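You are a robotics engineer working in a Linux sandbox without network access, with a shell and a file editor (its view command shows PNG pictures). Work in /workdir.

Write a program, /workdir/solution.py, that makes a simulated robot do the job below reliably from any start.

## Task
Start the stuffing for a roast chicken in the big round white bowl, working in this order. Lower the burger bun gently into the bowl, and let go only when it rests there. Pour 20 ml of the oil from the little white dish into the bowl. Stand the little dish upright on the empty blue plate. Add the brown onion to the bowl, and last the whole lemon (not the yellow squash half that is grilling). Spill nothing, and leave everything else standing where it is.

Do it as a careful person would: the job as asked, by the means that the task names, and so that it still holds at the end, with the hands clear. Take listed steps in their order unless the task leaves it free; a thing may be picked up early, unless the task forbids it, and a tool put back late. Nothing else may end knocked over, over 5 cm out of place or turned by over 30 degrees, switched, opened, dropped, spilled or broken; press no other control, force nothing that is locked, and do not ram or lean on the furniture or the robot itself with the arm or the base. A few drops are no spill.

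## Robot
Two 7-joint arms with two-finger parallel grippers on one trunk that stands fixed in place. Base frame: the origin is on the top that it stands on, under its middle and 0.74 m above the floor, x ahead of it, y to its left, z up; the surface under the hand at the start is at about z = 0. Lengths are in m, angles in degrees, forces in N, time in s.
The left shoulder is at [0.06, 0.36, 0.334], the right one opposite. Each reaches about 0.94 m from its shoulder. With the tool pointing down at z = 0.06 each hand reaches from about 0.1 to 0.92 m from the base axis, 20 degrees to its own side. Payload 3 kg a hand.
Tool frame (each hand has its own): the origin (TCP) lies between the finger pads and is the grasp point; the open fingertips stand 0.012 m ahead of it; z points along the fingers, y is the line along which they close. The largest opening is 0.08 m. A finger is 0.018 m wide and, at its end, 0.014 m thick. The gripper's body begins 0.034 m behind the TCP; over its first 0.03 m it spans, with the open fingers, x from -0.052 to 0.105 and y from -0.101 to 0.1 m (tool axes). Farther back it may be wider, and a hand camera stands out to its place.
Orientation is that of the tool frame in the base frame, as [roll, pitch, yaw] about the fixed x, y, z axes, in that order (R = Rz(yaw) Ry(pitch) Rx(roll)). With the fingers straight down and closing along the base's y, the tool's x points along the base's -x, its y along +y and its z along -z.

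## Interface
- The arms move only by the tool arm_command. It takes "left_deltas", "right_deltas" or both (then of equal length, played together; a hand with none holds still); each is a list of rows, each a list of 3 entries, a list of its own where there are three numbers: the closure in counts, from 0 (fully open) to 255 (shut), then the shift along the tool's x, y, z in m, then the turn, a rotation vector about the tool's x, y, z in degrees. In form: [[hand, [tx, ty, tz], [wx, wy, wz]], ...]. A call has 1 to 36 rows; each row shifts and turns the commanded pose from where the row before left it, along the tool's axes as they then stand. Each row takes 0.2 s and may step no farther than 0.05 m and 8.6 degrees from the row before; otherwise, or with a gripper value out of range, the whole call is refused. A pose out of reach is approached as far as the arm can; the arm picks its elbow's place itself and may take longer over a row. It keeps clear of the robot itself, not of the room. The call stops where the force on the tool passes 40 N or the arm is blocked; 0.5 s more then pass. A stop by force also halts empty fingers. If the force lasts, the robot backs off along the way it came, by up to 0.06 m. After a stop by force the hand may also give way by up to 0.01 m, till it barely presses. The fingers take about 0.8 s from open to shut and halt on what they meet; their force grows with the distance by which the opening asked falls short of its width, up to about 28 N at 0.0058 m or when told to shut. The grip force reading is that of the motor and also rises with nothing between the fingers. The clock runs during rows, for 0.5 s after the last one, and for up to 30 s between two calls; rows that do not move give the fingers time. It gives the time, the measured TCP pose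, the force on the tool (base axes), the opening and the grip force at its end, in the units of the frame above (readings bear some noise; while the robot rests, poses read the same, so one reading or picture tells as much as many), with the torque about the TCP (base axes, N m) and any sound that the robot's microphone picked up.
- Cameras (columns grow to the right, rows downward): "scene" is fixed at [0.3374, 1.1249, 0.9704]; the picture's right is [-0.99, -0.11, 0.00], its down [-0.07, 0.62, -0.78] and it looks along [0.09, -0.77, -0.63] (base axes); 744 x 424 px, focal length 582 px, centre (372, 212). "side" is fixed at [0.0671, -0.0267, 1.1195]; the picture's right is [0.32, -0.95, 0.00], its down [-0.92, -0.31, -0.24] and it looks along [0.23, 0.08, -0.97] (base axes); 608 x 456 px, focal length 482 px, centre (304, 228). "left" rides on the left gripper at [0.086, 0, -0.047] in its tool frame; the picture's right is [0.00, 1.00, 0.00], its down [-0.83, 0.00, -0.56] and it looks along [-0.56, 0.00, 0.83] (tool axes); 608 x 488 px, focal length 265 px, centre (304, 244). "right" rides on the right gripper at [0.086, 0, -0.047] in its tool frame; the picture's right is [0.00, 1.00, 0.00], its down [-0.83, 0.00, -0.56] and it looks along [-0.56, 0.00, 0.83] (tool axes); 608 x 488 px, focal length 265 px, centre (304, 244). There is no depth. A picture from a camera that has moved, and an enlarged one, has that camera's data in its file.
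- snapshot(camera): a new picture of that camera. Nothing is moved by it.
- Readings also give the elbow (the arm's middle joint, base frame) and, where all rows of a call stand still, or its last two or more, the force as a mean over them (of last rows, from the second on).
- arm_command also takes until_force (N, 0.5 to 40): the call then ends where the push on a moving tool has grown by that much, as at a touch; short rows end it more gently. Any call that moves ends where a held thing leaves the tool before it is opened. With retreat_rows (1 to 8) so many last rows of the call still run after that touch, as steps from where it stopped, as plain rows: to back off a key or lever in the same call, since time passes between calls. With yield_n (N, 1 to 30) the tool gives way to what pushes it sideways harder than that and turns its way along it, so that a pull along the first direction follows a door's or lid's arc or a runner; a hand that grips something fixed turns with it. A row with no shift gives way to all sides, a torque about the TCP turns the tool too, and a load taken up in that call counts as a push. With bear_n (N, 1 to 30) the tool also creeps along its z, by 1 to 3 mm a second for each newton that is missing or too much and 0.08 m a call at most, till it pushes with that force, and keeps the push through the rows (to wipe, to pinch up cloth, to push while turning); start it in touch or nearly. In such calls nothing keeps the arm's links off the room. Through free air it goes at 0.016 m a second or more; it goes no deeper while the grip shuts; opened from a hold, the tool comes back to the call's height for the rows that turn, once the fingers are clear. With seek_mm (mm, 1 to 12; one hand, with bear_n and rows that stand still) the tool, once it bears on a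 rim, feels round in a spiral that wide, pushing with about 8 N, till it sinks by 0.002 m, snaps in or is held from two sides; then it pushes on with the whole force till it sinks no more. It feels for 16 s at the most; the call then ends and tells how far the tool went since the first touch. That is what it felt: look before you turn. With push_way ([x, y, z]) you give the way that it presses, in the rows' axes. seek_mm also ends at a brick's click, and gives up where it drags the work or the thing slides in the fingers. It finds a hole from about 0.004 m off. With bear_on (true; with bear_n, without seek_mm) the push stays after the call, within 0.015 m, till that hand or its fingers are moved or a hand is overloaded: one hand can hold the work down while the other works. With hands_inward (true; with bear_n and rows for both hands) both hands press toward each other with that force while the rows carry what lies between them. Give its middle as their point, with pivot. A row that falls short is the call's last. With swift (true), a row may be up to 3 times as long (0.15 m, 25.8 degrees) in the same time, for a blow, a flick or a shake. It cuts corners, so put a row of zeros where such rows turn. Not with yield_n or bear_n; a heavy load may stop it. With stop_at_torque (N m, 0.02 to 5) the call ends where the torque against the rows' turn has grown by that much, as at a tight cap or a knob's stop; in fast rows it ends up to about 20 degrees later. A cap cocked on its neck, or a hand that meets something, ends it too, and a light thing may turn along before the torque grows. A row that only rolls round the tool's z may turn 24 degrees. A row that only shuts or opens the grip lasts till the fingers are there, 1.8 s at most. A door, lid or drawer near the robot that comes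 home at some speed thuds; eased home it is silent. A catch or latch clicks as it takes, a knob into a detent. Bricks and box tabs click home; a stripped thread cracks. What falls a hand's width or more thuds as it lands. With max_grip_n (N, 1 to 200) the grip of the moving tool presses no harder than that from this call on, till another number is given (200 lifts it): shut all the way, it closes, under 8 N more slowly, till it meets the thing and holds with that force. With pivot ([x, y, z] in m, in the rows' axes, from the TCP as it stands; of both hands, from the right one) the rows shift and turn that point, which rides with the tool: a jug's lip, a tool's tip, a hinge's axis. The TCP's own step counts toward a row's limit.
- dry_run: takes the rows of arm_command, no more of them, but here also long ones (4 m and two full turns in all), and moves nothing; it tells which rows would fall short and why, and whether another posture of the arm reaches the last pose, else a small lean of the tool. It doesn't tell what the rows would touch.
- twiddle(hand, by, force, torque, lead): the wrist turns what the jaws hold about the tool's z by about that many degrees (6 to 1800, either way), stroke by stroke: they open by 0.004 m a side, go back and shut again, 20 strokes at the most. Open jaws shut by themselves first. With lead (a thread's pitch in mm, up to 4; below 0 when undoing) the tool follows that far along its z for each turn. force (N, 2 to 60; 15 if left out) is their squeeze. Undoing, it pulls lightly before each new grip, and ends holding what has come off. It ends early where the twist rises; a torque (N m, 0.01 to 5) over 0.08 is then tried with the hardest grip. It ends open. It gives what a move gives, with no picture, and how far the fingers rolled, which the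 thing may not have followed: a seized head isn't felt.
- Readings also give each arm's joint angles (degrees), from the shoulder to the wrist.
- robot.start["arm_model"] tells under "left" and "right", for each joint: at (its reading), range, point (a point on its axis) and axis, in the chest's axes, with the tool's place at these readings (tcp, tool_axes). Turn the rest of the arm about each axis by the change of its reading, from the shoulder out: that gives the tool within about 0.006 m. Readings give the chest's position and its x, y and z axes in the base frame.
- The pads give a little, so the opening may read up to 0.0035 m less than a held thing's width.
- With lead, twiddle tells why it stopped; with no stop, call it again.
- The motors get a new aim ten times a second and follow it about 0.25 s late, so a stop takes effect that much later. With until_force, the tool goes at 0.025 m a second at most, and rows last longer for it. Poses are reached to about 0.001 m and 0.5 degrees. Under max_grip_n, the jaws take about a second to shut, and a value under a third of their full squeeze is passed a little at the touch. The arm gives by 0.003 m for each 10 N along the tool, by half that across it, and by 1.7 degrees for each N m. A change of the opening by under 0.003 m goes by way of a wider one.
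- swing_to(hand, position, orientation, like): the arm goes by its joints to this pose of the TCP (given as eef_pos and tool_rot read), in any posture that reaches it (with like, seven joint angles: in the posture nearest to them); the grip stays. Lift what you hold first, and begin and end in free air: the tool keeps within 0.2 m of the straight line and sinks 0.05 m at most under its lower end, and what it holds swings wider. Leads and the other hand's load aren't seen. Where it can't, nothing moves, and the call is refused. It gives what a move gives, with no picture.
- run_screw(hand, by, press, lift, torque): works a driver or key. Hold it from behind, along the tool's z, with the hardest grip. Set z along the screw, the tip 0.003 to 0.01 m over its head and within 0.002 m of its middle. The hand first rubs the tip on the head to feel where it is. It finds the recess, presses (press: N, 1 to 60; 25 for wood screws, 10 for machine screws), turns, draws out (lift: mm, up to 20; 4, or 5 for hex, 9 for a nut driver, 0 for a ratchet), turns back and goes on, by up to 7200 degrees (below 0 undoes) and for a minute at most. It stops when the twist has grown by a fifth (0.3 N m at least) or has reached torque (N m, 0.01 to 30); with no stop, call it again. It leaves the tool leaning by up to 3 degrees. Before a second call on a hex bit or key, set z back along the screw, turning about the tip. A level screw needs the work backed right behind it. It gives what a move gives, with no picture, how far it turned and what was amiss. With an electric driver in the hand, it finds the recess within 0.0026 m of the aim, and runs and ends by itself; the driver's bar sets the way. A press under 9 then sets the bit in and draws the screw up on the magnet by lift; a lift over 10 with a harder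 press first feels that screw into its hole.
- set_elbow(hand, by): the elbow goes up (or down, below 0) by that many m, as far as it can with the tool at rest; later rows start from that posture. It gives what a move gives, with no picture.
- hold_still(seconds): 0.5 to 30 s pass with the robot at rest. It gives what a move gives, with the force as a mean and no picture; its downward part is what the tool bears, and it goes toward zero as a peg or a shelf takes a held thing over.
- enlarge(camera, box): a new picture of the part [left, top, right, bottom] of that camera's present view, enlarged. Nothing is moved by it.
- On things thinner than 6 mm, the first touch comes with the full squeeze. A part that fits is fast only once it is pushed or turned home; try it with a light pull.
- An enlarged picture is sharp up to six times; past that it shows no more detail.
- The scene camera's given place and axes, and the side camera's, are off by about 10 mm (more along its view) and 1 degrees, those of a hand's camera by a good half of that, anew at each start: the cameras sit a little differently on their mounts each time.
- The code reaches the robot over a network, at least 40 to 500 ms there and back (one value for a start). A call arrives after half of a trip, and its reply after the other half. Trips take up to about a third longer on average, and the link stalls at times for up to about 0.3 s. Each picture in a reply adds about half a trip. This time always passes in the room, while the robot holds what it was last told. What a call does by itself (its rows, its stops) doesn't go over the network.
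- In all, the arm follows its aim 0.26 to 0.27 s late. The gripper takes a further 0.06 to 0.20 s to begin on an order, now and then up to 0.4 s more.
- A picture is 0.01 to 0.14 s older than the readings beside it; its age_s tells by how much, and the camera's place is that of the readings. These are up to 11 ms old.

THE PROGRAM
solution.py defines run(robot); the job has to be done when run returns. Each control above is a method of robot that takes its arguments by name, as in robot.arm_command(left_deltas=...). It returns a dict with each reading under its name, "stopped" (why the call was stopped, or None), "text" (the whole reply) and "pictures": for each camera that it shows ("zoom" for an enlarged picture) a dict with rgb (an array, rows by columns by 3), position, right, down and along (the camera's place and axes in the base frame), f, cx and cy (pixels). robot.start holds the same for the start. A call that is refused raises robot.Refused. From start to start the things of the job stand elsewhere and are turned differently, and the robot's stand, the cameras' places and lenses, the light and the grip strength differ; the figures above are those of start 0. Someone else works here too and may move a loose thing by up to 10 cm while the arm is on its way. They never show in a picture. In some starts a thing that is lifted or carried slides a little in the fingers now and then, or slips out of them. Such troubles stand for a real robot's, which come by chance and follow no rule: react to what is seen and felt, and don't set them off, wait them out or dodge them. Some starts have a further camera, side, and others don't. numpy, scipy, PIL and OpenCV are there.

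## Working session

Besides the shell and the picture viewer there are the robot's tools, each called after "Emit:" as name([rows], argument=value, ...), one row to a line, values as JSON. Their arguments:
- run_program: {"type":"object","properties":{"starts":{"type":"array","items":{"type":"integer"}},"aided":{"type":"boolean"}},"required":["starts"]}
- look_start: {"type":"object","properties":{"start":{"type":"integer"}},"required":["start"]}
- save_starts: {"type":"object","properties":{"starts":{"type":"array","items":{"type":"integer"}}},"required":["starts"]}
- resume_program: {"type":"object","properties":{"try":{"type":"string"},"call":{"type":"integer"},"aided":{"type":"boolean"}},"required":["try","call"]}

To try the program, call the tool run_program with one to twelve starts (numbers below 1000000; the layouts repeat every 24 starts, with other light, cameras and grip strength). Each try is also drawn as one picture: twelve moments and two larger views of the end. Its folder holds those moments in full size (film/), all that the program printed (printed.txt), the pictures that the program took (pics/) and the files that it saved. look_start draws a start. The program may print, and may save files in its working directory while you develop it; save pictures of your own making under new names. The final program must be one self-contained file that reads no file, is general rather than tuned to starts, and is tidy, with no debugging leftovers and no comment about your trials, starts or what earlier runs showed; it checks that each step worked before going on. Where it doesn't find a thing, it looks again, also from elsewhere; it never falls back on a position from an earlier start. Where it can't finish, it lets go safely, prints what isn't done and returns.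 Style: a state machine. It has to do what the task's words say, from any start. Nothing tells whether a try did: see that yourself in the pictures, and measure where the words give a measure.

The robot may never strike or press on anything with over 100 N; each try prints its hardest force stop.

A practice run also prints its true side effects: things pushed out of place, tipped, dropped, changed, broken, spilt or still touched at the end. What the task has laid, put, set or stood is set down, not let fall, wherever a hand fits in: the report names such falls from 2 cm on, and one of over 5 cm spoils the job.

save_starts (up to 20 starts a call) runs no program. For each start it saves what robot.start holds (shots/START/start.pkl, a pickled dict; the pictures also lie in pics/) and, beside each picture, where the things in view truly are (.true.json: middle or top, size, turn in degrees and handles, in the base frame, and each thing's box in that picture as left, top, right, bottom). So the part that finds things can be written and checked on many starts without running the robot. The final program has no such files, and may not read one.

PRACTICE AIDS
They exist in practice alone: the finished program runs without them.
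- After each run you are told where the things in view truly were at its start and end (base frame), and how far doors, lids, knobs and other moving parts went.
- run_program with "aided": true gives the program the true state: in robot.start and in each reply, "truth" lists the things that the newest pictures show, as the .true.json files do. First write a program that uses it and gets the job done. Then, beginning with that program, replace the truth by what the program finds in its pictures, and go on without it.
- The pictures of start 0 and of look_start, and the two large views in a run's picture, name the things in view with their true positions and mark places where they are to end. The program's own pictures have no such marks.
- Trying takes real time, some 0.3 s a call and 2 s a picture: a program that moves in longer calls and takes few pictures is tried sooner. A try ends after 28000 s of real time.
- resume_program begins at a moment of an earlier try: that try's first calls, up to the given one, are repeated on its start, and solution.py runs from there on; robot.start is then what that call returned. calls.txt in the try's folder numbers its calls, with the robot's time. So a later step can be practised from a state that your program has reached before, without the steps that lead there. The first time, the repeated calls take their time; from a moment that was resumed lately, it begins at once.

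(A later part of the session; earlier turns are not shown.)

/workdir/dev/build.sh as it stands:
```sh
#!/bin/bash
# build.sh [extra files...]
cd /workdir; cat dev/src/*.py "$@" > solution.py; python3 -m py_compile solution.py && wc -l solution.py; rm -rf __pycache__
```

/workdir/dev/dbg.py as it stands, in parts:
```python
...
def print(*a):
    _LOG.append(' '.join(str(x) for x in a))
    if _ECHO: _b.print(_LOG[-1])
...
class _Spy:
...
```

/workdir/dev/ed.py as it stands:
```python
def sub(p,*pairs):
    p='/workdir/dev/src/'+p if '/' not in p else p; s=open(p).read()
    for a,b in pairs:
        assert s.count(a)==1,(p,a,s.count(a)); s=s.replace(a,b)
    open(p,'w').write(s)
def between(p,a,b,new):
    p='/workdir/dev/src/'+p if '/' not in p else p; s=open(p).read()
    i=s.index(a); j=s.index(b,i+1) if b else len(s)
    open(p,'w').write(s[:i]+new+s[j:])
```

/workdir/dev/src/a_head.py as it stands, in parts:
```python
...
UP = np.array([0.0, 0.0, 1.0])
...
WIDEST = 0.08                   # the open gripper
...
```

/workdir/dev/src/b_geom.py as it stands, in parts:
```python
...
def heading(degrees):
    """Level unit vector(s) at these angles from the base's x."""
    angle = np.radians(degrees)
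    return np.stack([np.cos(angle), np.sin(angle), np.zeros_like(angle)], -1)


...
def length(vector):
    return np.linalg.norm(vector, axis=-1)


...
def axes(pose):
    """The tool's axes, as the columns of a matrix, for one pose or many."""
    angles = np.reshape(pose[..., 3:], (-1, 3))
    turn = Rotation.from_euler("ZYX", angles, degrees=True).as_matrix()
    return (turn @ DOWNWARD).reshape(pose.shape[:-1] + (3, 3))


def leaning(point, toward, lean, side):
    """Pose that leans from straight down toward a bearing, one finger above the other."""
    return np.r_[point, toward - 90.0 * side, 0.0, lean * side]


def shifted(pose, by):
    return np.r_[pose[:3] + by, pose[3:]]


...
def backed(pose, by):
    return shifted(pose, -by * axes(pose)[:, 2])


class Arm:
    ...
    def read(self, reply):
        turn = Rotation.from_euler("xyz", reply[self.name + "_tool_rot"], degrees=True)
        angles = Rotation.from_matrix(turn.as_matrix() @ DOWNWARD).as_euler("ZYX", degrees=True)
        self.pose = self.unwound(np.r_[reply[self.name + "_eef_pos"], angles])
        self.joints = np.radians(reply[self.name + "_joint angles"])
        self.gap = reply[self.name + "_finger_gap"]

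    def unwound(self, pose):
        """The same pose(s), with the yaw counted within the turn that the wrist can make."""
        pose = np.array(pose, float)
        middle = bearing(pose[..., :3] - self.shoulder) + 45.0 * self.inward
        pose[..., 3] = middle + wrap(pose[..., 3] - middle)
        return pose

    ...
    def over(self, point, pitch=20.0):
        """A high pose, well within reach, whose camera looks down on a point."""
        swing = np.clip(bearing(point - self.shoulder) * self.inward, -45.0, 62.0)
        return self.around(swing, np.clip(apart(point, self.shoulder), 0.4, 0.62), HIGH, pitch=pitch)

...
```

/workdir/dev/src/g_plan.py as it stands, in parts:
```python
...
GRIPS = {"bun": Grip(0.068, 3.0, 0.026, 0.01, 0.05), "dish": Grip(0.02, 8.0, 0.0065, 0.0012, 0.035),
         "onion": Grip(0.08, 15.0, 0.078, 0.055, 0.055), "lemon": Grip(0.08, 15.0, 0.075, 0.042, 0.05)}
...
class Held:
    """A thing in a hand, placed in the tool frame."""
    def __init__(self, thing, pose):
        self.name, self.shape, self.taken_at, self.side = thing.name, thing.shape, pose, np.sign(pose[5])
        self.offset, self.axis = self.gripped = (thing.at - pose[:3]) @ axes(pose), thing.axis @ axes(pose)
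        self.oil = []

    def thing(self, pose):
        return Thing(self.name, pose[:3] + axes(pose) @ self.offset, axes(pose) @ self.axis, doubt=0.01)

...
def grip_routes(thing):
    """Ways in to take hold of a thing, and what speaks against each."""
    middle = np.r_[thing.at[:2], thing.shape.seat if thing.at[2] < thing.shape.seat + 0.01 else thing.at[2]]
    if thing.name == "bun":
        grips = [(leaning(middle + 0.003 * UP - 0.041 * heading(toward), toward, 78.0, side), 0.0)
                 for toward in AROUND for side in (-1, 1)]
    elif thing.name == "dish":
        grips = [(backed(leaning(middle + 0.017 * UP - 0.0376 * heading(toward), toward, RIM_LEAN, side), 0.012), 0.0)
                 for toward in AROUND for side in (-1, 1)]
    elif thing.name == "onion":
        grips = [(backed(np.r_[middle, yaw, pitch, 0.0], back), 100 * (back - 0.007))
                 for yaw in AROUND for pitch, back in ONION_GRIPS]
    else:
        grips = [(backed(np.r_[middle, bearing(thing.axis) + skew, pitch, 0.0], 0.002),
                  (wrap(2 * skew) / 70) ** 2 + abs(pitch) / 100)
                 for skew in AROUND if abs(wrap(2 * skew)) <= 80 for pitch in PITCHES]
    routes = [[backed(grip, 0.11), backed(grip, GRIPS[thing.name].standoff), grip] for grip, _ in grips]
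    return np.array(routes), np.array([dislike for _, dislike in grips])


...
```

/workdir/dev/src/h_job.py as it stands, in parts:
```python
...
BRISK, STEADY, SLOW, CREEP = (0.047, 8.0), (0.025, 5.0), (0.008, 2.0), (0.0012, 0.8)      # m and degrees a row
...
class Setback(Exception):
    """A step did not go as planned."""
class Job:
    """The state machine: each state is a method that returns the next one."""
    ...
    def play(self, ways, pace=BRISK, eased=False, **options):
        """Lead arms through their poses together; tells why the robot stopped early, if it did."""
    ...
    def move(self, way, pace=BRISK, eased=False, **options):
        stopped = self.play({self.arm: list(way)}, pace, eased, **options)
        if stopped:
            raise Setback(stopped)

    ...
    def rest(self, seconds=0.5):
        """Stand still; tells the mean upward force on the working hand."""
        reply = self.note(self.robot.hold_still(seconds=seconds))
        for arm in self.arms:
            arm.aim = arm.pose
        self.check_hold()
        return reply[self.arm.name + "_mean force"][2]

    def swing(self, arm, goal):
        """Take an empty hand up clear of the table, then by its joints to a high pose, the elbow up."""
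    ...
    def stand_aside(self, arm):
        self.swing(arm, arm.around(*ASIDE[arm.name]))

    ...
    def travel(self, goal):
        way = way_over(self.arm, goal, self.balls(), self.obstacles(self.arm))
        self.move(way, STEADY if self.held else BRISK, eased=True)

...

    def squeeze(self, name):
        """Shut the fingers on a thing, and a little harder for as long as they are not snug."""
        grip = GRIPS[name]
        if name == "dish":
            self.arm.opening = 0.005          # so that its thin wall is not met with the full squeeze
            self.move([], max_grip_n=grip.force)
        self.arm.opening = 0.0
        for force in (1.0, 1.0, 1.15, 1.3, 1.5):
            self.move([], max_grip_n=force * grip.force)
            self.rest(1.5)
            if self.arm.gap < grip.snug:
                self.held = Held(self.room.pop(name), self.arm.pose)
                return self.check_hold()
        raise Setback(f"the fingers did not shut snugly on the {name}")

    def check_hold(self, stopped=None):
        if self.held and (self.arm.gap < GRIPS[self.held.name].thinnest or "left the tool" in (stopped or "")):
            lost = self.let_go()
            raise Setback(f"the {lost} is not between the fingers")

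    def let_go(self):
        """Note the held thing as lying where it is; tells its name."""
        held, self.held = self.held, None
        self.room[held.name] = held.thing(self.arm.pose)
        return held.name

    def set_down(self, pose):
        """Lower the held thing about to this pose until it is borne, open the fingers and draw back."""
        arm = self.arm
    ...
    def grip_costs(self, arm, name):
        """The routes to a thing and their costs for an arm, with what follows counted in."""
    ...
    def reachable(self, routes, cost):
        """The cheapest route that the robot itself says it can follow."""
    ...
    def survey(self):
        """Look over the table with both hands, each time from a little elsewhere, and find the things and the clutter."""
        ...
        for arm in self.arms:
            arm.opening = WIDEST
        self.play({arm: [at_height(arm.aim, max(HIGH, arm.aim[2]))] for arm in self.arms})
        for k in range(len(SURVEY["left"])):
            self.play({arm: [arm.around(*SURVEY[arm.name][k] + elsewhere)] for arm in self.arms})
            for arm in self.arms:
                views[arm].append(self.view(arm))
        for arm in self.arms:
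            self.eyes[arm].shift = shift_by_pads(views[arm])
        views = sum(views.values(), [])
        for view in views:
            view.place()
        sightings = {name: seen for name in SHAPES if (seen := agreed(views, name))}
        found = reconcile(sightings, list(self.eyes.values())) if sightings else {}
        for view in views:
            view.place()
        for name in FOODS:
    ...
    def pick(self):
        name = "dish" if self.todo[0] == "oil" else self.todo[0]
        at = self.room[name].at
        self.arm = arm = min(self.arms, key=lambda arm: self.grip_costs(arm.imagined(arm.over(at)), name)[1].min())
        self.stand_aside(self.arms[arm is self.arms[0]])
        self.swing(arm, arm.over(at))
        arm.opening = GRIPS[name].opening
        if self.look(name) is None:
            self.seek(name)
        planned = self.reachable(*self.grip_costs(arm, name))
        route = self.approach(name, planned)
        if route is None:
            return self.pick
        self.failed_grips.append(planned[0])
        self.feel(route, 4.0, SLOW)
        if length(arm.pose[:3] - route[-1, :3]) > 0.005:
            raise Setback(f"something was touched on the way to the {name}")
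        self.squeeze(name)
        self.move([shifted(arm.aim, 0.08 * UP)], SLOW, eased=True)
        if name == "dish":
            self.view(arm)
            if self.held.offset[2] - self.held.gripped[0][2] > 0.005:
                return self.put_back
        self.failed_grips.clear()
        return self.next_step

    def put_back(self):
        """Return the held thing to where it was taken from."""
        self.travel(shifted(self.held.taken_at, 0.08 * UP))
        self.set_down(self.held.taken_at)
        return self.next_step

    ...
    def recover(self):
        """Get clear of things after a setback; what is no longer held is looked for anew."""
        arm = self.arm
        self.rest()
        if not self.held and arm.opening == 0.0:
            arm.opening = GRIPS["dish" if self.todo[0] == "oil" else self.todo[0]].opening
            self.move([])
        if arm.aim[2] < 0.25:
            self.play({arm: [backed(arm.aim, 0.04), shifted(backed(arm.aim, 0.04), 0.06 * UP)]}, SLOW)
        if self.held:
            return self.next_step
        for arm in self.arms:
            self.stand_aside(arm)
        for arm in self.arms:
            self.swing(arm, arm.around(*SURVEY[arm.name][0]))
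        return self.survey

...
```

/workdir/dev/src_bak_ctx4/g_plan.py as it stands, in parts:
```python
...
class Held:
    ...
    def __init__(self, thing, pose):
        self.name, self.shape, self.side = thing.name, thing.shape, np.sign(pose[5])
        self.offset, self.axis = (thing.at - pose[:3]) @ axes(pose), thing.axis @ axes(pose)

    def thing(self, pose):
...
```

```bash
cd /workdir && cat dev/exp_dish3.py; for d in runs/02[0-4]_*; do echo "## $d"; cut -c1-200 $d/printed.txt | head -24; done
```

```text
CONF={'C7':(.0175,.0378,16,7,0),'C4':(.0175,.0378,16,4,0),'P37':(.0155,.037,17,7,37),'P37f':(.0155,.037,17,16,37),'P20':(.0162,.0372,17,7,20)}
def run(robot):
    global _SPY,_JOB
    _SPY=_Spy(robot); _JOB=J=Job(_SPY); J.survey(); J.todo.remove('bun')
    arm=J.arm=J.arms[1]; J.stand_aside(J.arms[0]); J.swing(arm,arm.over(J.room['dish'].at))
    route=J.reachable(*J.grip_costs(arm,'dish')); side=np.sign(route[-1,5]); toward0=route[-1,3]+90*side
    def state():
        t=_SPY.raw['dish']; c=np.array(t['centre']); return (c-arm.pose[:3])@axes(arm.pose),t.get('tilt',0) or 0,c
    out={k:[] for k in CONF}; home=state()[2]*[1,1,0]; first=True
    for az in (0,-17,9,-8,19,-25):
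      for key,(z,r,lean,force,pitch) in CONF.items():
        _SPY.n=0; _SPY.t=0; toward=toward0+az
        c=state()[2]*[1,1,0]
        if state()[1]>10 or length(c-home)>.06: break
        def pose(c):
            g=leaning(c+z*UP-r*heading(toward),toward,lean,side); R0=axes(g); R=R0@Rotation.from_euler('y',pitch,degrees=True).as_matrix()
            if R[2,0]<0: R=R0@Rotation.from_euler('y',-pitch,degrees=True).as_matrix()
            ph=np.radians(pitch); p=g[:3]-R0[:,2]*(.012*np.cos(ph)+.009*np.sin(ph))
            return arm.unwound(np.r_[p,Rotation.from_matrix(R@DOWNWARD).as_euler('ZYX',degrees=True)]),R0[:,2]
        g,way=pose(c); arm.opening=.02
        if first: J.travel(shifted(g,-.04*way)); first=False
        else: J.play({arm:[shifted(g,-.04*way)]},STEADY)
        J.rest(); J.play({arm:[g]},SLOW,True,until_force=4.0); miss=(arm.pose[:3]-g[:3])[2]
        arm.opening=.005; J.play({arm:[]},max_grip_n=force)
        arm.opening=0; J.play({arm:[]},max_grip_n=force); J.rest(1); g0=arm.gap
        up=shifted(pose(home)[0],.02*UP); J.play({arm:[shifted(g,.02*UP),up]},SLOW); a=state(); g1=arm.gap
        for k in range(8):
            if arm.gap<.001: break
            J.play({arm:[shifted(up,[.035,0,.01]),shifted(up,[-.035,0,.0]),up]},(.014,4),True)
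        b=state(); down=lambda s:(s[0]@axes(arm.pose).T@way)*1e3
        out[key].append('%+.0f g%.1f/%.1f z%.0f>%.0f t%d>%d'%(miss*1e3,g0*1e3,arm.gap*1e3,down(a),down(b),a[1],b[1]))
        J.play({arm:[shifted(up,-(b[2][2]-.0155)*UP)]},SLOW); arm.opening=.02; J.play({arm:[]}); J.play({arm:[shifted(arm.aim,-.04*way)]},SLOW)
    for k,v in out.items(): _b.print(k,' | '.join(v))
## runs/020_start12
conf 0.012 18 closed gap 0.0102 miss (0,-1,0) moved (0,-1,15)
  lifted (0,-34,23) 5 gap 0.0097 t 64.7
  end t 153.8 (0,-35,23) 3 0.009
conf 0.016 17 closed gap 0.0042 miss (0,0,2) moved (0,0,16)
  lifted (0,-34,24) 2 gap 0.0042 t 177.3
  t 245.7 (0,-35,29) tilt 1 gap 0.0024 
  end t 266.2 (0,-35,30) 1 0.0024
conf 0.02 16 closed gap 0.0027 miss (0,0,1) moved (1,0,15)
  lifted (0,-34,34) 1 gap 0.002 t 289.3
  t 309.2 (0,-33,38) tilt 4 gap 0.0018 
  end t 309.2 (0,-33,38) 4 0.0018
## runs/020_start14
conf 0.012 18 closed gap 0.0099 miss (1,0,1) moved (1,-1,15)
  lifted (1,-34,23) 4 gap 0.01 t 54.6
  t 77.5 (1,-34,25) tilt 2 gap 0.0041 
  end t 138.8 (0,-35,26) 2 0.0038
conf 0.016 17 closed gap 0.0032 miss (1,0,2) moved (1,0,16)
  lifted (-2,6,79) 0 gap 0.0001 t 160.2
  t 163.7 (0,8,84) tilt 0 gap 0.0001 
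  end t 163.7 (0,8,84) 0 0.0001
conf 0.02 16 closed gap 0.0026 miss (0,-1,0) moved (-1,0,15)
  lifted (0,-34,31) 1 gap 0.0025 t 181.7
  t 223.5 (0,-32,38) tilt 5 gap 0.0018 
  end t 223.5 (0,-32,38) 5 0.0018
## runs/020_start7
conf 0.012 18 closed gap 0.0101 miss (2,-1,0) moved (0,-1,15)
  lifted (1,-34,22) 5 gap 0.0094 t 63.2
  t 87.1 (1,-34,25) tilt 5 gap 0.0082 
  t 118.9 (1,-34,30) tilt 3 gap 0.0029 
  t 142.8 (0,-32,38) tilt 2 gap 0.002 
  end t 142.8 (0,-32,38) 2 0.002
conf 0.016 17 closed gap 0.0029 miss (2,-1,2) moved (2,-1,16)
  lifted (0,-34,25) 1 gap 0.0025 t 165.0
  t 220.7 (0,-34,34) tilt 1 gap 0.0022 
  t 242.6 (-4,34,129) tilt 0 gap 0.0 stopped in row 9 (right hand): the held thing left the tool; the comma
  end t 242.6 (-4,34,129) 0 0.0
conf 0.02 16 closed gap 0.0037 miss (0,1,0) moved (0,2,15)
  lifted (0,-35,27) 0 gap 0.0037 t 260.5
  t 343.7 (0,-34,31) tilt 1 gap 0.0027 
  end t 348.1 (0,-34,31) 1 0.0027
## runs/021_start12
conf 0.016 8 7.7 closed gap 0.0046 miss (1,-2,2) moved (1,-2,16)
  lifted (0,-35,24) 1 gap 0.0046 t 68.9
  t 72.6 (0,-34,27) tilt 2 gap 0.0044 
  t 133.7 (-1,-34,29) tilt 2 gap 0.0041 
  end t 157.9 (-1,-34,28) 2 0.0041
conf 0.016 14 12.1 closed gap 0.0036 miss (1,1,1) moved (1,1,16)
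  lifted (1,-34,24) 1 gap 0.0036 t 181.7
  end t 270.4 (0,-34,25) 0 0.0034
conf 0.013 8 12.4 closed gap 0.0092 miss (0,-1,0) moved (0,0,15)
  lifted (0,-34,25) 5 gap 0.0089 t 293.9
  t 328.1 (2,-34,96) tilt 0 gap 0.0001 stopped in row 5 (right hand): the held thing left the tool; the comma
  end t 328.1 (2,-34,96) 0 0.0001
conf 0.02 8 9.1 closed gap 0.0033 miss (0,0,1) moved (1,0,15)
  lifted (0,-35,28) 0 gap 0.0033 t 349.0
  t 373.4 (-1,-32,36) tilt 6 gap 0.0031 
  end t 401.2 (0,-31,37) 6 0.0031
## runs/021_start14
conf 0.016 8 8.2 closed gap 0.0046 miss (1,0,1) moved (0,-1,16)
  lifted (0,-35,25) 1 gap 0.0046 t 60.9
  end t 145.3 (1,-34,25) 1 0.0046
conf 0.016 14 16.4 closed gap 0.0046 miss (-1,0,1) moved (-1,0,16)
  lifted (0,-34,25) 1 gap 0.0046 t 168.1
  t 194.4 (0,-34,27) tilt 1 gap 0.0046 
  t 229.3 (1,-34,28) tilt 2 gap 0.0038 
  end t 252.9 (1,-34,29) 3 0.003
conf 0.013 8 8.7 closed gap 0.0094 miss (0,0,0) moved (1,0,15)
  lifted (0,-6,48) 54 gap 0.0163 t 275.3
  end t 278.7 (0,-6,48) 54 0.0163
conf 0.02 8 8.9 closed gap 0.0044 miss (0,0,0) moved (-1,1,15)
  lifted (0,-35,26) 0 gap 0.0044 t 300.2
  end t 384.7 (0,-34,27) 1 0.0044
## runs/021_start7
conf 0.016 8 8.5 closed gap 0.0049 miss (-1,0,1) moved (-2,1,16)
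  lifted (1,-35,24) 2 gap 0.0045 t 65.8
  t 73.8 (1,-35,27) tilt 2 gap 0.0042 
  end t 153.3 (0,-35,27) 2 0.0042
conf 0.016 14 13.3 closed gap 0.004 miss (1,0,1) moved (0,1,16)
  lifted (0,-35,25) 1 gap 0.004 t 176.9
  t 196.3 (1,-34,27) tilt 2 gap 0.0032 
  t 200.7 (0,-34,30) tilt 0 gap 0.0027 
  t 208.8 (0,-33,34) tilt 1 gap 0.0028 
  t 216.8 (1,-31,40) tilt 8 gap 0.0028 
  end t 216.8 (1,-31,40) 8 0.0028
conf 0.013 8 14.0 closed gap 0.0081 miss (0,-1,1) moved (0,-2,15)
  lifted (0,-35,25) 2 gap 0.008 t 239.9
  t 319.5 (0,-34,28) tilt 2 gap 0.0028 
  end t 327.4 (0,-34,29) 2 0.0028
conf 0.02 8 9.0 closed gap 0.0032 miss (-1,0,1) moved (-1,1,15)
  lifted (0,-34,28) 0 gap 0.0034 t 351.6
  t 391.5 (0,-28,41) tilt 13 gap 0.0033 
  end t 391.5 (0,-28,41) 13 0.0033
## runs/022_start12
lemon moving from t 94.3 (-1,-1,5) 0.0542
  end t 240.1 (-2,-1,5) 0 0.0542
dish still from t 284.5 (0,34,31) 0.0029
  end t 475.7 (0,33,31) 1 0.0029
dish moving from t 475.7 (0,33,31) 0.0029
  t 483.7 (0,32,37) tilt 5 gap 0.0029 
  end t 483.7 (0,32,37) 5 0.0029
## runs/022_start7
lemon moving from t 89.0 (0,0,4) 0.0543
  end t 232.3 (0,1,4) 0 0.0544
dish still from t 276.8 (0,-35,26) 0.0045
  end t 464.5 (0,-35,25) 0 0.0045
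dish moving from t 464.5 (0,-35,25) 0.0045
  t 520.2 (1,-35,27) tilt 2 gap 0.0036 
  t 523.7 (0,-34,31) tilt 1 gap 0.0026 
  t 544.0 (0,-32,36) tilt 4 gap 0.0026 
  end t 547.6 (0,-33,37) 4 0.0026
## runs/023_start11
A +1 g7.9/0.1 z25>43 t1>0 | +2 g4.6/4.6 z25>25 t1>1
B +1 g4.4/4.4 z25>25 t1>0 | +4 g4.6/4.6 z27>27 t0>1
C +2 g4.4/4.4 z25>26 t0>0 | +5 g4.9/4.8 z30>37 t0>6
D +1 g4.1/3.7 z25>26 t2>1 | +6 g4.5/4.5 z28>28 t2>2
E +2 g2.2/2.1 z29>37 t1>4 | +6 g2.7/0.0 z33>79 t1>0
## runs/023_start3
A +0 g3.4/3.4 z25>25 t1>0 | +3 g3.4/3.4 z26>26 t1>2 | +5 g3.9/3.2 z28>35 t1>5 | +0 g7.9/0.0 z25>43 t1>0 | +14 g0.0/0.0 z46>46 t0>0 | +1 g4.5/4.7 z24>25 t1>1
B +0 g8.0/3.5 z30>35 t1>6 | +4 g3.5/3.5 z27>27 t1>0 | +7 g2.7/3.0 z30>30 t0>0 | +0 g5.2/4.5 z25>27 t1>1 | +17 g0.0/0.0 z47>47 t0>0 | +3 g4.7/4.7 z26>25 t1>1
C +0 g3.7/3.7 z25>25 t1>1 | +5 g4.3/4.3 z30>30 t0>1 | +7 g2.9/2.8 z32>33 t1>2 | +0 g4.2/3.3 z25>27 t0>2 | +12 g0.0/0.0 z48>48 t0>0 | +4 g4.6/4.6 z27>28 t1>1
D +0 g3.8/3.3 z25>26 t2>2 | +6 g4.1/4.1 z28>28 t2>2 | +6 g2.9/2.8 z29>30 t1>1 | +3 g3.5/3.1 z25>32 t2>2 | +21 g0.0/0.0 z46>46 t0>0 | +4 g4.3/4.3 z26>25 t2>2
E +3 g3.6/2.7 z30>33 t2>1 | +5 g3.4/3.4 z33>33 t0>1 | +6 g2.5/0.0 z35>54 t1>0 | +3 g3.1/3.1 z30>30 t1>1 | +10 g0.0/0.0 z51>51 t0>0 | +4 g3.0/3.0 z32>32 t1>1
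## runs/024_start11
C7 +1 g4.4/4.4 z25>26 t0>0 | +0 g4.8/4.2 z25>31 t0>3 | -0 g4.9/4.9 z25>25 t0>0 | +1 g4.6/4.6 z25>25 t0>0 | +13 g0.0/0.0 z44>44 t0>0 | +0 g4.6/3.8 z24>30 t0>3
C4 -0 g5.0/5.0 z25>25 t0>0 | +1 g4.4/4.5 z26>30 t1>4 | +0 g4.7/4.3 z25>40 t0>10 | -0 g4.5/5.5 z25>35 t0>7 | +13 g0.0/0.0 z44>44 t0>0 | -0 g3.2/3.7 z25>36 t1>7
P37 -1 g4.8/4.7 z29>30 t3>3 | +0 g5.0/4.3 z27>36 t2>8 | -2 g7.9/4.1 z22>31 t3>3 | -0 g4.6/3.3 z28>35 t2>4 | -0 g5.0/0.0 z26>53 t4>0 | -1 g4.5/4.8 z31>31 t4>4
P37f +1 g4.4/2.7 z27>34 t2>1 | -1 g5.1/4.9 z26>27 t4>3 | +1 g4.9/2.8 z27>31 t2>4 | -0 g4.2/4.1 z27>27 t3>2 | -0 g4.0/4.0 z28>27 t2>1 | -1 g5.0/3.9 z28>31 t1>1
P20 +0 g4.0/3.6 z27>40 t3>9 | -0 g4.7/4.7 z26>27 t2>2 | -0 g4.5/4.6 z26>31 t1>5 | +0 g4.6/4.0 z26>40 t2>13 | -1 g6.4/3.6 z28>37 t1>8 | +0 g4.3/0.0 z27>53 t1>0
## runs/024_start7
C7 -0 g3.1/3.0 z25>32 t1>3 | -1 g4.2/3.5 z25>27 t0>1 | -0 g4.1/4.1 z24>25 t1>1 | +1 g4.3/0.1 z45>45 t0>0 | +0 g4.3/3.4 z25>26 t0>1 | -1 g4.4/3.3 z25>31 t0>4
C4 +0 g3.0/0.4 z25>53 t1>0 | -0 g3.5/3.3 z25>31 t1>4 | +0 g4.2/4.2 z26>25 t1>1 | -1 g4.4/0.0 z25>53 t0>0 | -0 g3.5/3.7 z25>39 t1>13 | +1 g3.7/3.2 z27>27 t1>1
P37 +0 g5.2/5.1 z28>28 t2>1 | -1 g7.2/3.9 z23>33 t5>3 | +0 g4.9/5.1 z27>35 t1>7 | +0 g4.7/3.7 z28>32 t2>2 | -0 g4.6/4.6 z27>28 t2>1 | -1 g4.5/4.8 z30>31 t4>5
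P37f -0 g4.8/4.7 z27>28 t4>4 | -0 g4.6/2.3 z27>39 t4>7 | -1 g4.9/3.3 z28>32 t2>1 | -1 g4.1/3.4 z26>30 t2>3 | -0 g4.7/3.7 z26>32 t3>2 | -0 g4.8/2.5 z27>38 t3>2
P20 -0 g5.0/3.7 z26>29 t2>2 | -1 g4.6/3.9 z30>38 t6>11 | -0 g4.0/3.7 z30>37 t6>8 | +1 g4.0/3.7 z30>37 t5>8 | -1 g4.6/0.1 z45>45 t0>0 | +1 g4.4/4.3 z30>31 t6>6
```

```bash
cd /workdir && for d in runs/026_start* runs/024_*; do echo $d $(stat -c %y $d/pics/000_left.png | cut -c12-19) $(ls -t $d/pics/*.png | head -1 | xargs stat -c %y | cut -c12-19) $(stat -c %y $d/calls.txt | cut -c12-19) $(tail -1 $d/calls.txt); done; nproc; cat dev/exp_dish2.py
```

```text
runs/026_start14 00:00:00 00:00:00 00:00:00 168 325.5 s swing_to
runs/026_start16 00:00:00 00:00:00 00:00:00 165 311.1 s swing_to
runs/026_start17 00:00:00 00:00:00 00:00:00 239 464.5 s swing_to
runs/026_start18 00:00:00 00:00:00 00:00:00 287 626.7 s swing_to
runs/026_start6 00:00:00 00:00:00 00:00:00 161 360.2 s swing_to
runs/026_start9 00:00:00 00:00:00 00:00:00 170 370.7 s swing_to
runs/024_start11 00:00:00 00:00:00 00:00:00 532 1663.3 s arm_command
runs/024_start7 00:00:00 00:00:00 00:00:00 532 1612.1 s arm_command
2

def run(robot):
    global _SPY,_JOB
    _SPY=_Spy(robot); _JOB=J=Job(_SPY); J.survey(); J.todo=['lemon']
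    J.pick(); arm=J.arm
    def state(n):
        t=_SPY.raw[n]; c=np.array(t['centre']); return (c-arm.pose[:3])@axes(arm.pose),t.get('tilt',0),c
    def carry(n,count,still=False):
        up=arm.aim.copy(); last=state(n)[0]; _b.print(n,'still' if still else 'moving','from t',_SPY.t,_f(last),arm.gap)
        for k in range(count):
            st=None
            if still: _SPY.hold_still(seconds=3)
            else: st=J.play({arm:[shifted(up,[.05*(-1)**k,0,.06*(k%2)])]*1+[up]},(.014,4),True)
            arm.read(_SPY.last); s=state(n)
            if length(s[0]-last)>.0018 or st: _b.print('  t',_SPY.t,_f(s[0]),'tilt',s[1],'gap',arm.gap,(st or '')[:70]); last=s[0]
            if arm.gap<.001 or s[0][2]>.036: break
        _b.print('  end t',_SPY.t,_f(state(n)[0]),state(n)[1],arm.gap)
    carry('lemon',36)
    J.feel([shifted(arm.aim,-.09*UP)],2.0,SLOW); J.let_go(.08); J.move([]); J.move([backed(arm.aim,.1)]); J.room['lemon'].at[2]=.029
    J.todo=['oil']; GRIPS['dish']=GRIPS['dish']._replace(force=10); J.pick(); arm=J.arm
    carry('dish',50,True); carry('dish',25)
    J.feel([shifted(arm.aim,-.09*UP)],2.0,SLOW); J.let_go(.02); J.move([]); J.move([backed(arm.aim,.1)])
```

```bash
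cd /workdir && cat > dev/exp_dish4.py <<'E'

def run(robot):
    global _SPY,_JOB
    _SPY=_Spy(robot); _JOB=J=Job(_SPY); J.survey(); J.todo.remove('bun')
    arm=J.arm=J.arms[1]; J.stand_aside(J.arms[0]); J.swing(arm,arm.over(J.room['dish'].at))
    route=J.reachable(*J.grip_costs(arm,'dish')); side=np.sign(route[-1,5]); toward0=route[-1,3]+90*side
    def state():
        t=_SPY.raw['dish']; c=np.array(t['centre']); return ((c-arm.pose[:3])@axes(arm.pose))[2]*1e3,t.get('tilt',0) or 0,c
    home=state()[2]*[1,1,0]; first=True; T=0; rng=np.random.default_rng(0); kinds=['still','slow','fast','vert','yaw']; n=0
    tot={k:[] for k in kinds+['lift']}
    for grip in range(40):
        T=max(T,_SPY.last['t']); _SPY.n=0
        if T>800: break
        toward=toward0+rng.uniform(-20,20); c=state()[2]*[1,1,0]
        if state()[1]>10 or length(c-home)>.07: break
        pose=lambda c: arm.unwound(backed(leaning(c+.0178*UP-.0376*heading(toward),toward,16,side),.012))
        g=pose(c); arm.opening=.02
        if first: J.travel(backed(g,.04)); first=False
        else: J.play({arm:[backed(g,.03)]},STEADY)
        J.rest(); J.play({arm:[g]},SLOW,True,until_force=4.0)
        arm.opening=.005; J.play({arm:[]},max_grip_n=8)
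        arm.opening=0; J.play({arm:[]},max_grip_n=8); f=J.rest(1); g0=arm.gap
        up=shifted(pose(home),.02*UP); z0=state()[0]; J.play({arm:[shifted(g,.02*UP),up]},SLOW); z=z1=state()[0]
        tot['lift'].append(z-z0); line='t%.0f az%.0f g%.1f F%.1f z%.1f lift%+.1f:'%(T,toward-_SPY.raw['dish']['yaw'],g0*1e3,f,z0,z-z0)
        for k in range(10):
            if arm.gap<.001 or z-z1>3 or z>29 or g0>.0065: break
            kind=kinds[n%5]; n+=1; s=np.arange(1,36)/35; _SPY.n=0
            if kind=='still':
                for _ in range(8): J.play({arm:[]})
            else:
                if kind=='slow': W=[shifted(up,.006*np.sin(2*np.pi*x)*heading(toward0)) for x in s]
                if kind=='fast': W=[shifted(up,.03*(heading(720*(x-np.sin(2*np.pi*x)/2/np.pi)+toward0)-heading(toward0))*.8) for x in s]
                if kind=='vert': W=[shifted(up,.012*(1-np.cos(8*np.pi*x))*UP) for x in s]
                if kind=='yaw': W=[up+[0,0,0,10*np.sin(4*np.pi*x),0,0] for x in s]
                J.play({arm:W},(.04,8))
            d=state()[0]-z; z+=d; tot[kind].append(d); line+=' %s%s'%(kind[0:2],'%+.1f/g%.1f'%(d,arm.gap*1e3) if abs(d)>1.5 else '')
        _b.print(line)
        J.play({arm:[shifted(up,-max(0,min(.02,state()[2][2]-.0155))*UP)]},SLOW); arm.opening=.02; J.play({arm:[]}); J.play({arm:[backed(arm.aim,.03)]},SLOW)
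    for k,v in tot.items(): _b.print(k,len(v),'slides',np.round([x for x in v if x>1.5],1))
E
dev/build.sh dev/dbg.py dev/exp_dish4.py
```

```text
1432 solution.py
```

Emit:
run_program(starts=[7,11,14], aided=true)

```text
start 7: the program ran to its end; ended at 802 s after 311 calls; force stops 0; side effects: none; picture: runs/027_start7/film.png
truly, at the start (base frame, m): burger bun middle [0.32, 0.178, 0.138]; white vegetable bowl middle [0.634, -0.153, 0.033], turned 171.0 degrees; white oil dish middle [0.435, -0.361, 0.015], turned -7.0 degrees; blue meat plate middle [0.58, 0.16, 0.013], turned -90.0 degrees; onion middle [0.23, 0.369, 0.039], turned 123.0 degrees; lemon middle [0.417, -0.069, 0.029]; lid middle [0.65, -0.48, 0.282], turned -70.0 degrees; yellow squash half middle [0.487, 0.43, 0.209], turned -90.0 degrees; thick chicken breast middle [0.558, 0.535, 0.216]; pepper mill middle [0.67, -0.4, 0.09], turned -90.0 degrees; olive oil bottle middle [0.65, -0.48, 0.144], turned -70.0 degrees; salt shaker middle [0.58, -0.39, 0.044], turned -90.0 degrees; barbecue sauce bottle flip lid middle [0.38, -0.49, 0.2], turned to -0.0 degrees (shut 0.0, open 150.0); drink can middle [0.32, 0.18, 0.058], turned -90.0 degrees; dial middle [0.5, -0.48, 0.048], turned to 0.0 degrees (shut 0.0, open 355.0); cast iron grate middle [0.565, 0.632, 0.193], turned -85.0 degrees
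truly, at the end (base frame, m): burger bun middle [0.32, 0.178, 0.138]; white vegetable bowl middle [0.634, -0.153, 0.033], turned 171.0 degrees; white oil dish middle [0.436, -0.361, 0.015], turned -13.0 degrees; blue meat plate middle [0.58, 0.16, 0.013], turned -90.0 degrees; onion middle [0.23, 0.369, 0.039], turned 123.0 degrees; lemon middle [0.417, -0.069, 0.029]; salt shaker middle [0.58, -0.39, 0.044], turned -90.0 degrees; barbecue sauce bottle middle [0.38, -0.49, 0.098], turned -10.0 degrees; dial middle [0.5, -0.48, 0.048], turned to 0.0 degrees (shut 0.0, open 355.0); kitchen timer middle [0.5, -0.48, 0.017], turned -90.0 degrees; barbecue sauce bottle flip lid middle [0.38, -0.49, 0.2], turned to -0.0 degrees (shut 0.0, open 150.0); pepper mill middle [0.67, -0.4, 0.09], turned -90.0 degrees; olive oil bottle middle [0.65, -0.48, 0.144], turned -70.0 degrees; thick chicken breast middle [0.558, 0.535, 0.216]; yellow squash half middle [0.487, 0.43, 0.209], turned -90.0 degrees; chicken strip middle [0.548, 0.658, 0.206]
truly, parts that move: barbecue sauce bottle flip lid turns from 0 (shut) to 150 (open) degrees: -0 at the start, -0 to -0 on the way, -0 at the end; dial turns from 0 (shut) to 355 (open) degrees: 0 at the start, 0 to 0 on the way, 0 at the end
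t44 az-77 g4.4 F0.1 z25.2 lift-0.8: st sl fa+2.5/g4.4
t88 az-88 g2.7 F0.2 z25.3 lift-0.2: ve ya st sl fa+2.9/g3.2
t142 az-99 g4.5 F0.0 z25.0 lift+0.1: ve ya st sl fa ve ya st sl fa
t236 az-97 g4.2 F-0.1 z25.9 lift-0.2: ve ya st sl fa ve ya st sl fa
t331 az-65 g3.2 F0.4 z25.3 lift+0.7: ve ya st sl fa ve ya st sl fa
t426 az-61 g3.5 F0.4 z24.7 lift+0.7: ve ya st sl fa ve ya st sl fa
t519 az-74 g4.3 F0.5 z24.6 lift-0.1: ve ya+1.6/g4.1 st sl fa ve ya
t589 az-64 g3.5 F0.1 z25.4 lift+19.0:
t604 az-67 g4.5 F0.2 z25.3 lift+0.6: st sl fa ve ya st sl fa ve ya
t699 az-54 g4.5 F-0.3 z25.1 lift-0.2: st sl fa ve ya st sl fa+3.0/g4.4
t778 az-62 g3.4 F0.1 z25.5 lift-0.1: ve+6.5/g3.0
still 15 slides []
slow 15 slides []
fast 15 slides [2.5 2.9 3. ]
vert 15 slides [6.5]
yaw 14 slides [1.6]
lift 11 slides [19.]

start 11: the program ran to its end; ended at 891 s after 316 calls; force stops 0; side effects: none; picture: runs/027_start11/film.png
truly, at the start (base frame, m): burger bun middle [0.37, 0.128, 0.138]; white vegetable bowl middle [0.64, -0.264, 0.033], turned -7.0 degrees; white oil dish middle [0.44, -0.239, 0.015], turned -112.0 degrees; blue meat plate middle [0.63, 0.11, 0.013], turned -90.0 degrees; onion middle [0.237, 0.318, 0.039], turned 47.0 degrees; lemon middle [0.301, -0.168, 0.029]; lid middle [0.7, -0.53, 0.282], turned -70.0 degrees; yellow squash half middle [0.537, 0.38, 0.209], turned -90.0 degrees; barbecue sauce bottle flip lid middle [0.43, -0.54, 0.2], turned to -0.0 degrees (shut 0.0, open 150.0); thick chicken breast middle [0.608, 0.485, 0.216]; olive oil bottle middle [0.7, -0.53, 0.144], turned -70.0 degrees; salt shaker middle [0.63, -0.44, 0.044], turned -90.0 degrees; pepper mill middle [0.72, -0.45, 0.09], turned -90.0 degrees; barbecue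 sauce bottle middle [0.43, -0.54, 0.098], turned -10.0 degrees; dial middle [0.55, -0.53, 0.048], turned to 0.0 degrees (shut 0.0, open 355.0); kitchen timer middle [0.55, -0.53, 0.017], turned -90.0 degrees
truly, at the end (base frame, m): burger bun middle [0.37, 0.128, 0.138]; white vegetable bowl middle [0.64, -0.264, 0.033], turned -7.0 degrees; white oil dish middle [0.438, -0.239, 0.015], turned -111.0 degrees; blue meat plate middle [0.63, 0.11, 0.013], turned -90.0 degrees; onion middle [0.237, 0.318, 0.039], turned 47.0 degrees; lemon middle [0.299, -0.169, 0.029]; thick chicken breast middle [0.608, 0.485, 0.216]; chicken strip middle [0.598, 0.608, 0.206]; salt shaker middle [0.63, -0.44, 0.044], turned -90.0 degrees; yellow squash half middle [0.537, 0.38, 0.209], turned -90.0 degrees; drink can middle [0.37, 0.13, 0.058], turned -90.0 degrees; cast iron grate middle [0.615, 0.582, 0.193], turned -85.0 degrees; barbecue sauce bottle middle [0.43, -0.54, 0.098], turned -10.0 degrees; flat chicken breast middle [0.616, 0.691, 0.21]; dial middle [0.55, -0.53, 0.048], turned to 0.0 degrees (shut 0.0, open 355.0); kitchen timer middle [0.55, -0.53, 0.017], turned -90.0 degrees
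truly, parts that move: barbecue sauce bottle flip lid turns from 0 (shut) to 150 (open) degrees: -0 at the start, -0 to -0 on the way, -0 at the end; dial turns from 0 (shut) to 355 (open) degrees: 0 at the start, 0 to 0 on the way, 0 at the end
t44 az56 g4.4 F0.2 z25.1 lift+0.0: st sl fa ve ya st sl fa ve ya
t147 az40 g3.4 F2.9 z24.6 lift+0.6: st sl fa ve ya st sl fa ve ya
t244 az31 g4.3 F0.0 z25.1 lift-0.7: st sl fa ve+1.6/g3.8 ya st sl fa ve ya
t342 az32 g4.3 F0.3 z25.2 lift-0.3: st sl fa ve+2.2/g3.9 ya st sl fa ve ya
t440 az68 g3.5 F3.3 z24.8 lift+0.0: st sl fa ve ya st sl fa ve ya
t539 az73 g4.3 F0.3 z24.8 lift-0.3: st sl fa ve+2.0/g4.5 ya+1.9/g3.8
t596 az56 g4.4 F0.2 z25.0 lift-0.1: st sl fa ve ya st sl fa ve ya
t695 az61 g3.2 F0.0 z24.8 lift-0.3: st sl fa ve ya st sl fa ve ya
t792 az53 g4.8 F3.5 z24.7 lift-0.1: st sl fa ve ya st sl fa ve ya
still 17 slides []
slow 17 slides []
fast 17 slides []
vert 17 slides [1.6 2.2 2. ]
yaw 17 slides [1.9]
lift 9 slides []

start 14: the program ran to its end; ended at 863 s after 347 calls; force stops 0; side effects: spilled 8 ml or g; something was spilt; picture: runs/027_start14/film.png
truly, at the start (base frame, m): burger bun middle [0.37, 0.128, 0.138]; white vegetable bowl middle [0.654, -0.231, 0.033], turned -106.0 degrees; white oil dish middle [0.456, -0.256, 0.015], turned 168.0 degrees; blue meat plate middle [0.63, 0.11, 0.013], turned -90.0 degrees; onion middle [0.277, 0.339, 0.039], turned -60.0 degrees; lemon middle [0.419, -0.068, 0.029]; lid middle [0.7, -0.53, 0.282], turned -70.0 degrees; barbecue sauce bottle flip lid middle [0.43, -0.54, 0.2], turned to -0.0 degrees (shut 0.0, open 150.0); yellow squash half middle [0.537, 0.38, 0.209], turned -90.0 degrees; olive oil bottle middle [0.7, -0.53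, 0.144], turned -70.0 degrees; pepper mill middle [0.72, -0.45, 0.09], turned -90.0 degrees; salt shaker middle [0.63, -0.44, 0.044], turned -90.0 degrees; barbecue sauce bottle middle [0.43, -0.54, 0.098], turned -10.0 degrees; dial middle [0.55, -0.53, 0.048], turned to 0.0 degrees (shut 0.0, open 355.0); thick chicken breast middle [0.608, 0.485, 0.216]; drink can middle [0.37, 0.13, 0.058], turned -90.0 degrees
truly, at the end (base frame, m): burger bun middle [0.37, 0.128, 0.138]; white vegetable bowl middle [0.654, -0.231, 0.033], turned -106.0 degrees; white oil dish middle [0.455, -0.256, 0.015], turned 166.0 degrees; blue meat plate middle [0.63, 0.11, 0.013], turned -90.0 degrees; onion middle [0.277, 0.339, 0.039], turned -60.0 degrees; lemon middle [0.419, -0.068, 0.029]; salt shaker middle [0.63, -0.44, 0.044], turned -90.0 degrees; thick chicken breast middle [0.608, 0.485, 0.216]; barbecue sauce bottle middle [0.43, -0.54, 0.098], turned -10.0 degrees; dial middle [0.55, -0.53, 0.048], turned to 0.0 degrees (shut 0.0, open 355.0); yellow squash half middle [0.537, 0.38, 0.209], turned -90.0 degrees; kitchen timer middle [0.55, -0.53, 0.017], turned -90.0 degrees; cast iron grate middle [0.615, 0.582, 0.193], turned -85.0 degrees; barbecue sauce bottle flip lid middle [0.43, -0.54, 0.2], turned to -0.0 degrees (shut 0.0, open 150.0); drink can middle [0.37, 0.13, 0.058], turned -90.0 degrees; pepper mill middle [0.72, -0.45, 0.09], turned -90.0 degrees
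truly, parts that move: barbecue sauce bottle flip lid turns from 0 (shut) to 150 (open) degrees: -0 at the start, -0 to -0 on the way, -0 at the end; dial turns from 0 (shut) to 355 (open) degrees: 0 at the start, 0 to 0 on the way, 0 at the end
t40 az-203 g4.7 F0.5 z24.8 lift+0.1: st sl fa ve ya+1.7/g4.3 st sl fa+2.3/g3.3
t117 az-215 g4.3 F0.2 z25.1 lift+1.7: ve ya st sl+2.2/g3.2 fa ve ya st sl fa
t206 az-227 g4.4 F0.1 z25.5 lift-0.0: ve ya st sl fa ve ya+2.5/g3.6 st sl fa+3.5/g3.5
t296 az-221 g3.5 F0.2 z24.9 lift-0.5: ve ya st sl fa ve ya st sl fa
t385 az-188 g3.9 F0.9 z24.7 lift+0.3: ve ya st sl fa ve ya st sl fa
t475 az-188 g4.1 F0.2 z25.8 lift+0.4: ve ya st sl fa ve ya st sl fa
t563 az-202 g4.5 F0.3 z24.9 lift-0.3: ve ya st sl fa ve ya st sl fa
t652 az-193 g3.8 F-0.0 z25.2 lift+19.6:
t667 az-201 g4.8 F-0.0 z24.9 lift+0.1: ve+29.7/g0.0
t685 az-184 g4.6 F0.4 z24.7 lift+0.3: ya st sl fa ve ya st sl fa ve
t775 az-189 g4.0 F0.6 z24.9 lift-0.3: ya st sl fa ve+1.8/g3.4 ya st sl fa ve
still 18 slides []
slow 18 slides [2.2]
fast 18 slides [2.3 3.5]
vert 18 slides [29.7  1.8]
yaw 17 slides [1.7 2.5]
lift 11 slides [ 1.7 19.6]
```

```bash
cd /workdir
grep -n -A22 '== add' runs/026_start16/log.txt | tail -26 | cut -c1-190
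python3 - <<'E'
exec(open('/workdir/dev/ed.py').read())
f='/workdir/dev/src/h_job.py'
between(f,'    def squeeze(self, name):','    def check_hold','''    def squeeze(self, name):
        """Shut the fingers on a thing; tells whether they came snug, if need be by pressing a little harder."""
        arm, grip = self.arm, GRIPS[name]
        if name == "dish":
            arm.opening = 0.005          # so that its thin wall is not met with the full squeeze
            self.play({arm: []}, max_grip_n=grip.force)
        arm.opening = 0.0
        for force in (1.0, 1.0, 1.15, 1.3, 1.5) if name == "bun" else (1.0, 1.0):
            self.play({arm: []}, max_grip_n=force * grip.force)
            self.rest(1.5)
            if grip.thinnest < arm.gap < grip.snug:
                return True
        return False

    def take(self, name):
        """Take hold of the thing between the fingers; where they catch too deep, try again a little farther back."""
        for _ in range(3):
            if self.squeeze(name):
                self.held = Held(self.room.pop(name), self.arm.pose)
                return
            if name != "dish" or self.arm.gap < GRIPS[name].thinnest:
                break
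            self.arm.opening = GRIPS[name].opening
            self.play({self.arm: []})
            self.move([backed(self.arm.aim, 0.0015)], CREEP)
        raise Setback(f"the fingers did not shut snugly on the {name}")

''')
sub(f,("        self.squeeze(name)\n        self.move([shifted","        self.take(name)\n        self.move([shifted"),
("self.eyes[arm].shift = shift_by_pads","self.eyes[arm].shift += shift_by_pads"),
("""        if not self.held and arm.opening == 0.0:
            arm.opening = GRIPS["dish" if self.todo[0] == "oil" else self.todo[0]].opening
            self.move([])
""","""        if not self.held and arm.opening < 0.01:
            arm.opening = min(WIDEST, max(arm.gap, 0.004) + 0.016)
            self.play({arm: []})
"""),
("""        self.travel(shifted(self.held.taken_at, 0.08 * UP))
        self.set_down(self.held.taken_at)
""","""        held = self.held
        self.travel(shifted(held.taken_at, 0.08 * UP))
        self.set_down(held.taken_at)
        self.room[held.name].at[2] = held.taken_from[2]
"""))
sub('/workdir/dev/src/g_plan.py',("middle + 0.017 * UP","middle + 0.0178 * UP"),
("""        self.name, self.shape, self.taken_at, self.side = thing.name, thing.shape, pose, np.sign(pose[5])
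""","""        self.name, self.shape, self.side = thing.name, thing.shape, np.sign(pose[5])
        self.taken_at, self.taken_from = pose, thing.at
"""))
E
cat > dev/exp_dish5.py <<'E'

def run(robot):
    global _SPY,_JOB
    _SPY=_Spy(robot); _JOB=J=Job(_SPY); J.survey(); J.todo.remove('bun')
    arm=J.arm=J.arms[1]; J.stand_aside(J.arms[0]); J.swing(arm,arm.over(J.room['dish'].at))
    route=J.reachable(*J.grip_costs(arm,'dish')); side=np.sign(route[-1,5]); toward0=route[-1,3]+90*side
    def state():
        t=_SPY.raw['dish']; c=np.array(t['centre']); return ((c-arm.pose[:3])@axes(arm.pose))[2]*1e3,t.get('tilt',0) or 0,c
    home=state()[2]*[1,1,0]; first=True; rng=np.random.default_rng(int(home[0]*1e3)); ok=[]
    for grip in range(40):
        T=_SPY.last['t']; _SPY.n=0
        if T>640: break
        toward=toward0+rng.uniform(-20,20); c=state()[2]*[1,1,0]
        if state()[1]>10 or length(c-home)>.07: break
        pose=lambda c: arm.unwound(backed(leaning(c+.0178*UP-.0376*heading(toward),toward,16,side),.012))
        g=pose(c); arm.opening=.02
        if first: J.travel(backed(g,.04)); first=False
        else: J.play({arm:[backed(g,.025)]},STEADY)
        J.play({arm:[g]},SLOW,True)
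        arm.opening=.005; J.play({arm:[]},max_grip_n=8)
        arm.opening=0; J.play({arm:[]},max_grip_n=8); f=J.rest(1); g0=arm.gap; Z=[state()[0]]; G=[g0]; h=0
        if g0<.0065:
          for h,pace in ((.005,CREEP),(.015,SLOW),(.03,SLOW),(.06,SLOW)):
            J.play({arm:[shifted(g,h*UP)]},pace); Z.append(state()[0]); G.append(arm.gap)
            if arm.gap<.001 or Z[-1]>31: break
        if g0>.0065 or Z[-1]-Z[0]>1.8: _b.print('#%d t%.0f az%.0f F%.1f'%(grip,T,toward-_SPY.raw['dish']['yaw'],f),'z',np.round(Z),'gap',np.round(np.array(G)*1e3,1),'tilt',state()[1])
        ok.append(g0)
        if arm.gap>.001: J.play({arm:[shifted(pose(home),(h-state()[2][2]+.0155)*UP)]},(.012,3),True)
        arm.opening=.02; J.play({arm:[]}); J.play({arm:[backed(arm.aim,.025)]},(.012,3))
    _b.print('grips',len(ok))
E
dev/build.sh dev/dbg.py dev/exp_dish5.py
```

```text
162-    #131 250s arm_ r (554,-74,189) gap 80.1/0.1 F[0.3, -0.6, -0.2] J(39,15,-9,122,3,44,-72)  
163-== inspect #131 t=250 todo=['onion']
--
184:== add #149 t=285 todo=['lemon']
185-   plan left best 0.06 took 0.06 end (522,-142,63) (40,20,0)
186-    #151 290s arm_ l (522,-140,199) gap 54.2/12.9 F[0.0, -0.3, -0.2] J(48,33,-7,92,28,61,68)  
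187-      truth lemon (395,-209,109)->(521,-141,195)  inhand(0,0,4)
188-    #152 291s hold l (522,-141,199) gap 54.2/13.1 F[0.05, 0.01, -0.88] J(48,33,-7,92,28,61,68)  
189-   look bowl #153 at(580,-120,0) q0.74 err(0,0,0) 
190-    #154 294s arm_ l (521,-141,99) gap 54.2/13.3 F[-0.4, -0.1, -1.4] J(48,42,-5,92,30,52,64)  
191-      truth lemon (521,-141,195)->(520,-142,96)  inhand(0,0,3)
192-    #155 295s hold l (522,-142,99) gap 54.2/13.1 F[0.08, -0.01, -1.19] J(48,42,-5,92,30,52,64)  
193-   look bowl #156 at(579,-120,0) q0.69 err(-1,0,0) 
194-    #157 296s arm_ l (520,-142,76) gap 54.2/12.8 F[0.2, 0.7, -1.0] J(48,44,-4,92,30,50,64)  
195-      truth lemon (520,-142,96)->(519,-143,72)  inhand(0,0,4)
196-    #158 298s arm_ l (520,-142,73) gap 54.2/13.1 F[1.1, -0.8, -0.1] J(47,44,-4,92,30,50,63) STOP stopped in row 5 (left hand): the force on the tool changed by as much as was asked; the 
197-      truth lemon (519,-143,72)->(519,-142,69)  inhand(0,1,4)
198-    #159 299s arm_ l (520,-142,72) gap 70.0/0.1 F[0.41, -0.23, -0.17] J(47,44,-4,92,30,50,63)  
199-      TRUTH lemon (519,-142,69)->(526,-133,45)  
200-    #160 301s arm_ l (530,-132,112) gap 70.0/0.0 F[0.1, 0.2, 0.3] J(47,41,-5,92,29,53,64)  
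201-    #161 302s arm_ l (530,-133,201) gap 70.0/0.0 F[-1.0, -0.4, -0.3] J(47,33,-6,91,26,62,68)  
202-== inspect #161 t=302 todo=['lemon']
203-    #162 303s hold l (530,-133,202) gap 70.0/0.1 F[-0.08, -0.14, 0.15] J(47,33,-6,92,26,62,68)  
204-   look lemon #163 at(525,-134,52) q0.81 err(-1,-1,7) MOVED(5,9,-19)
205-== finish #163 t=303 todo=[]
206-    #164 306s arm_ l (484,-86,459) gap 70.0/0.0 F[0.7, -0.4, 0.6] J(54,10,-9,87,2,83,85)  
1438 solution.py
```

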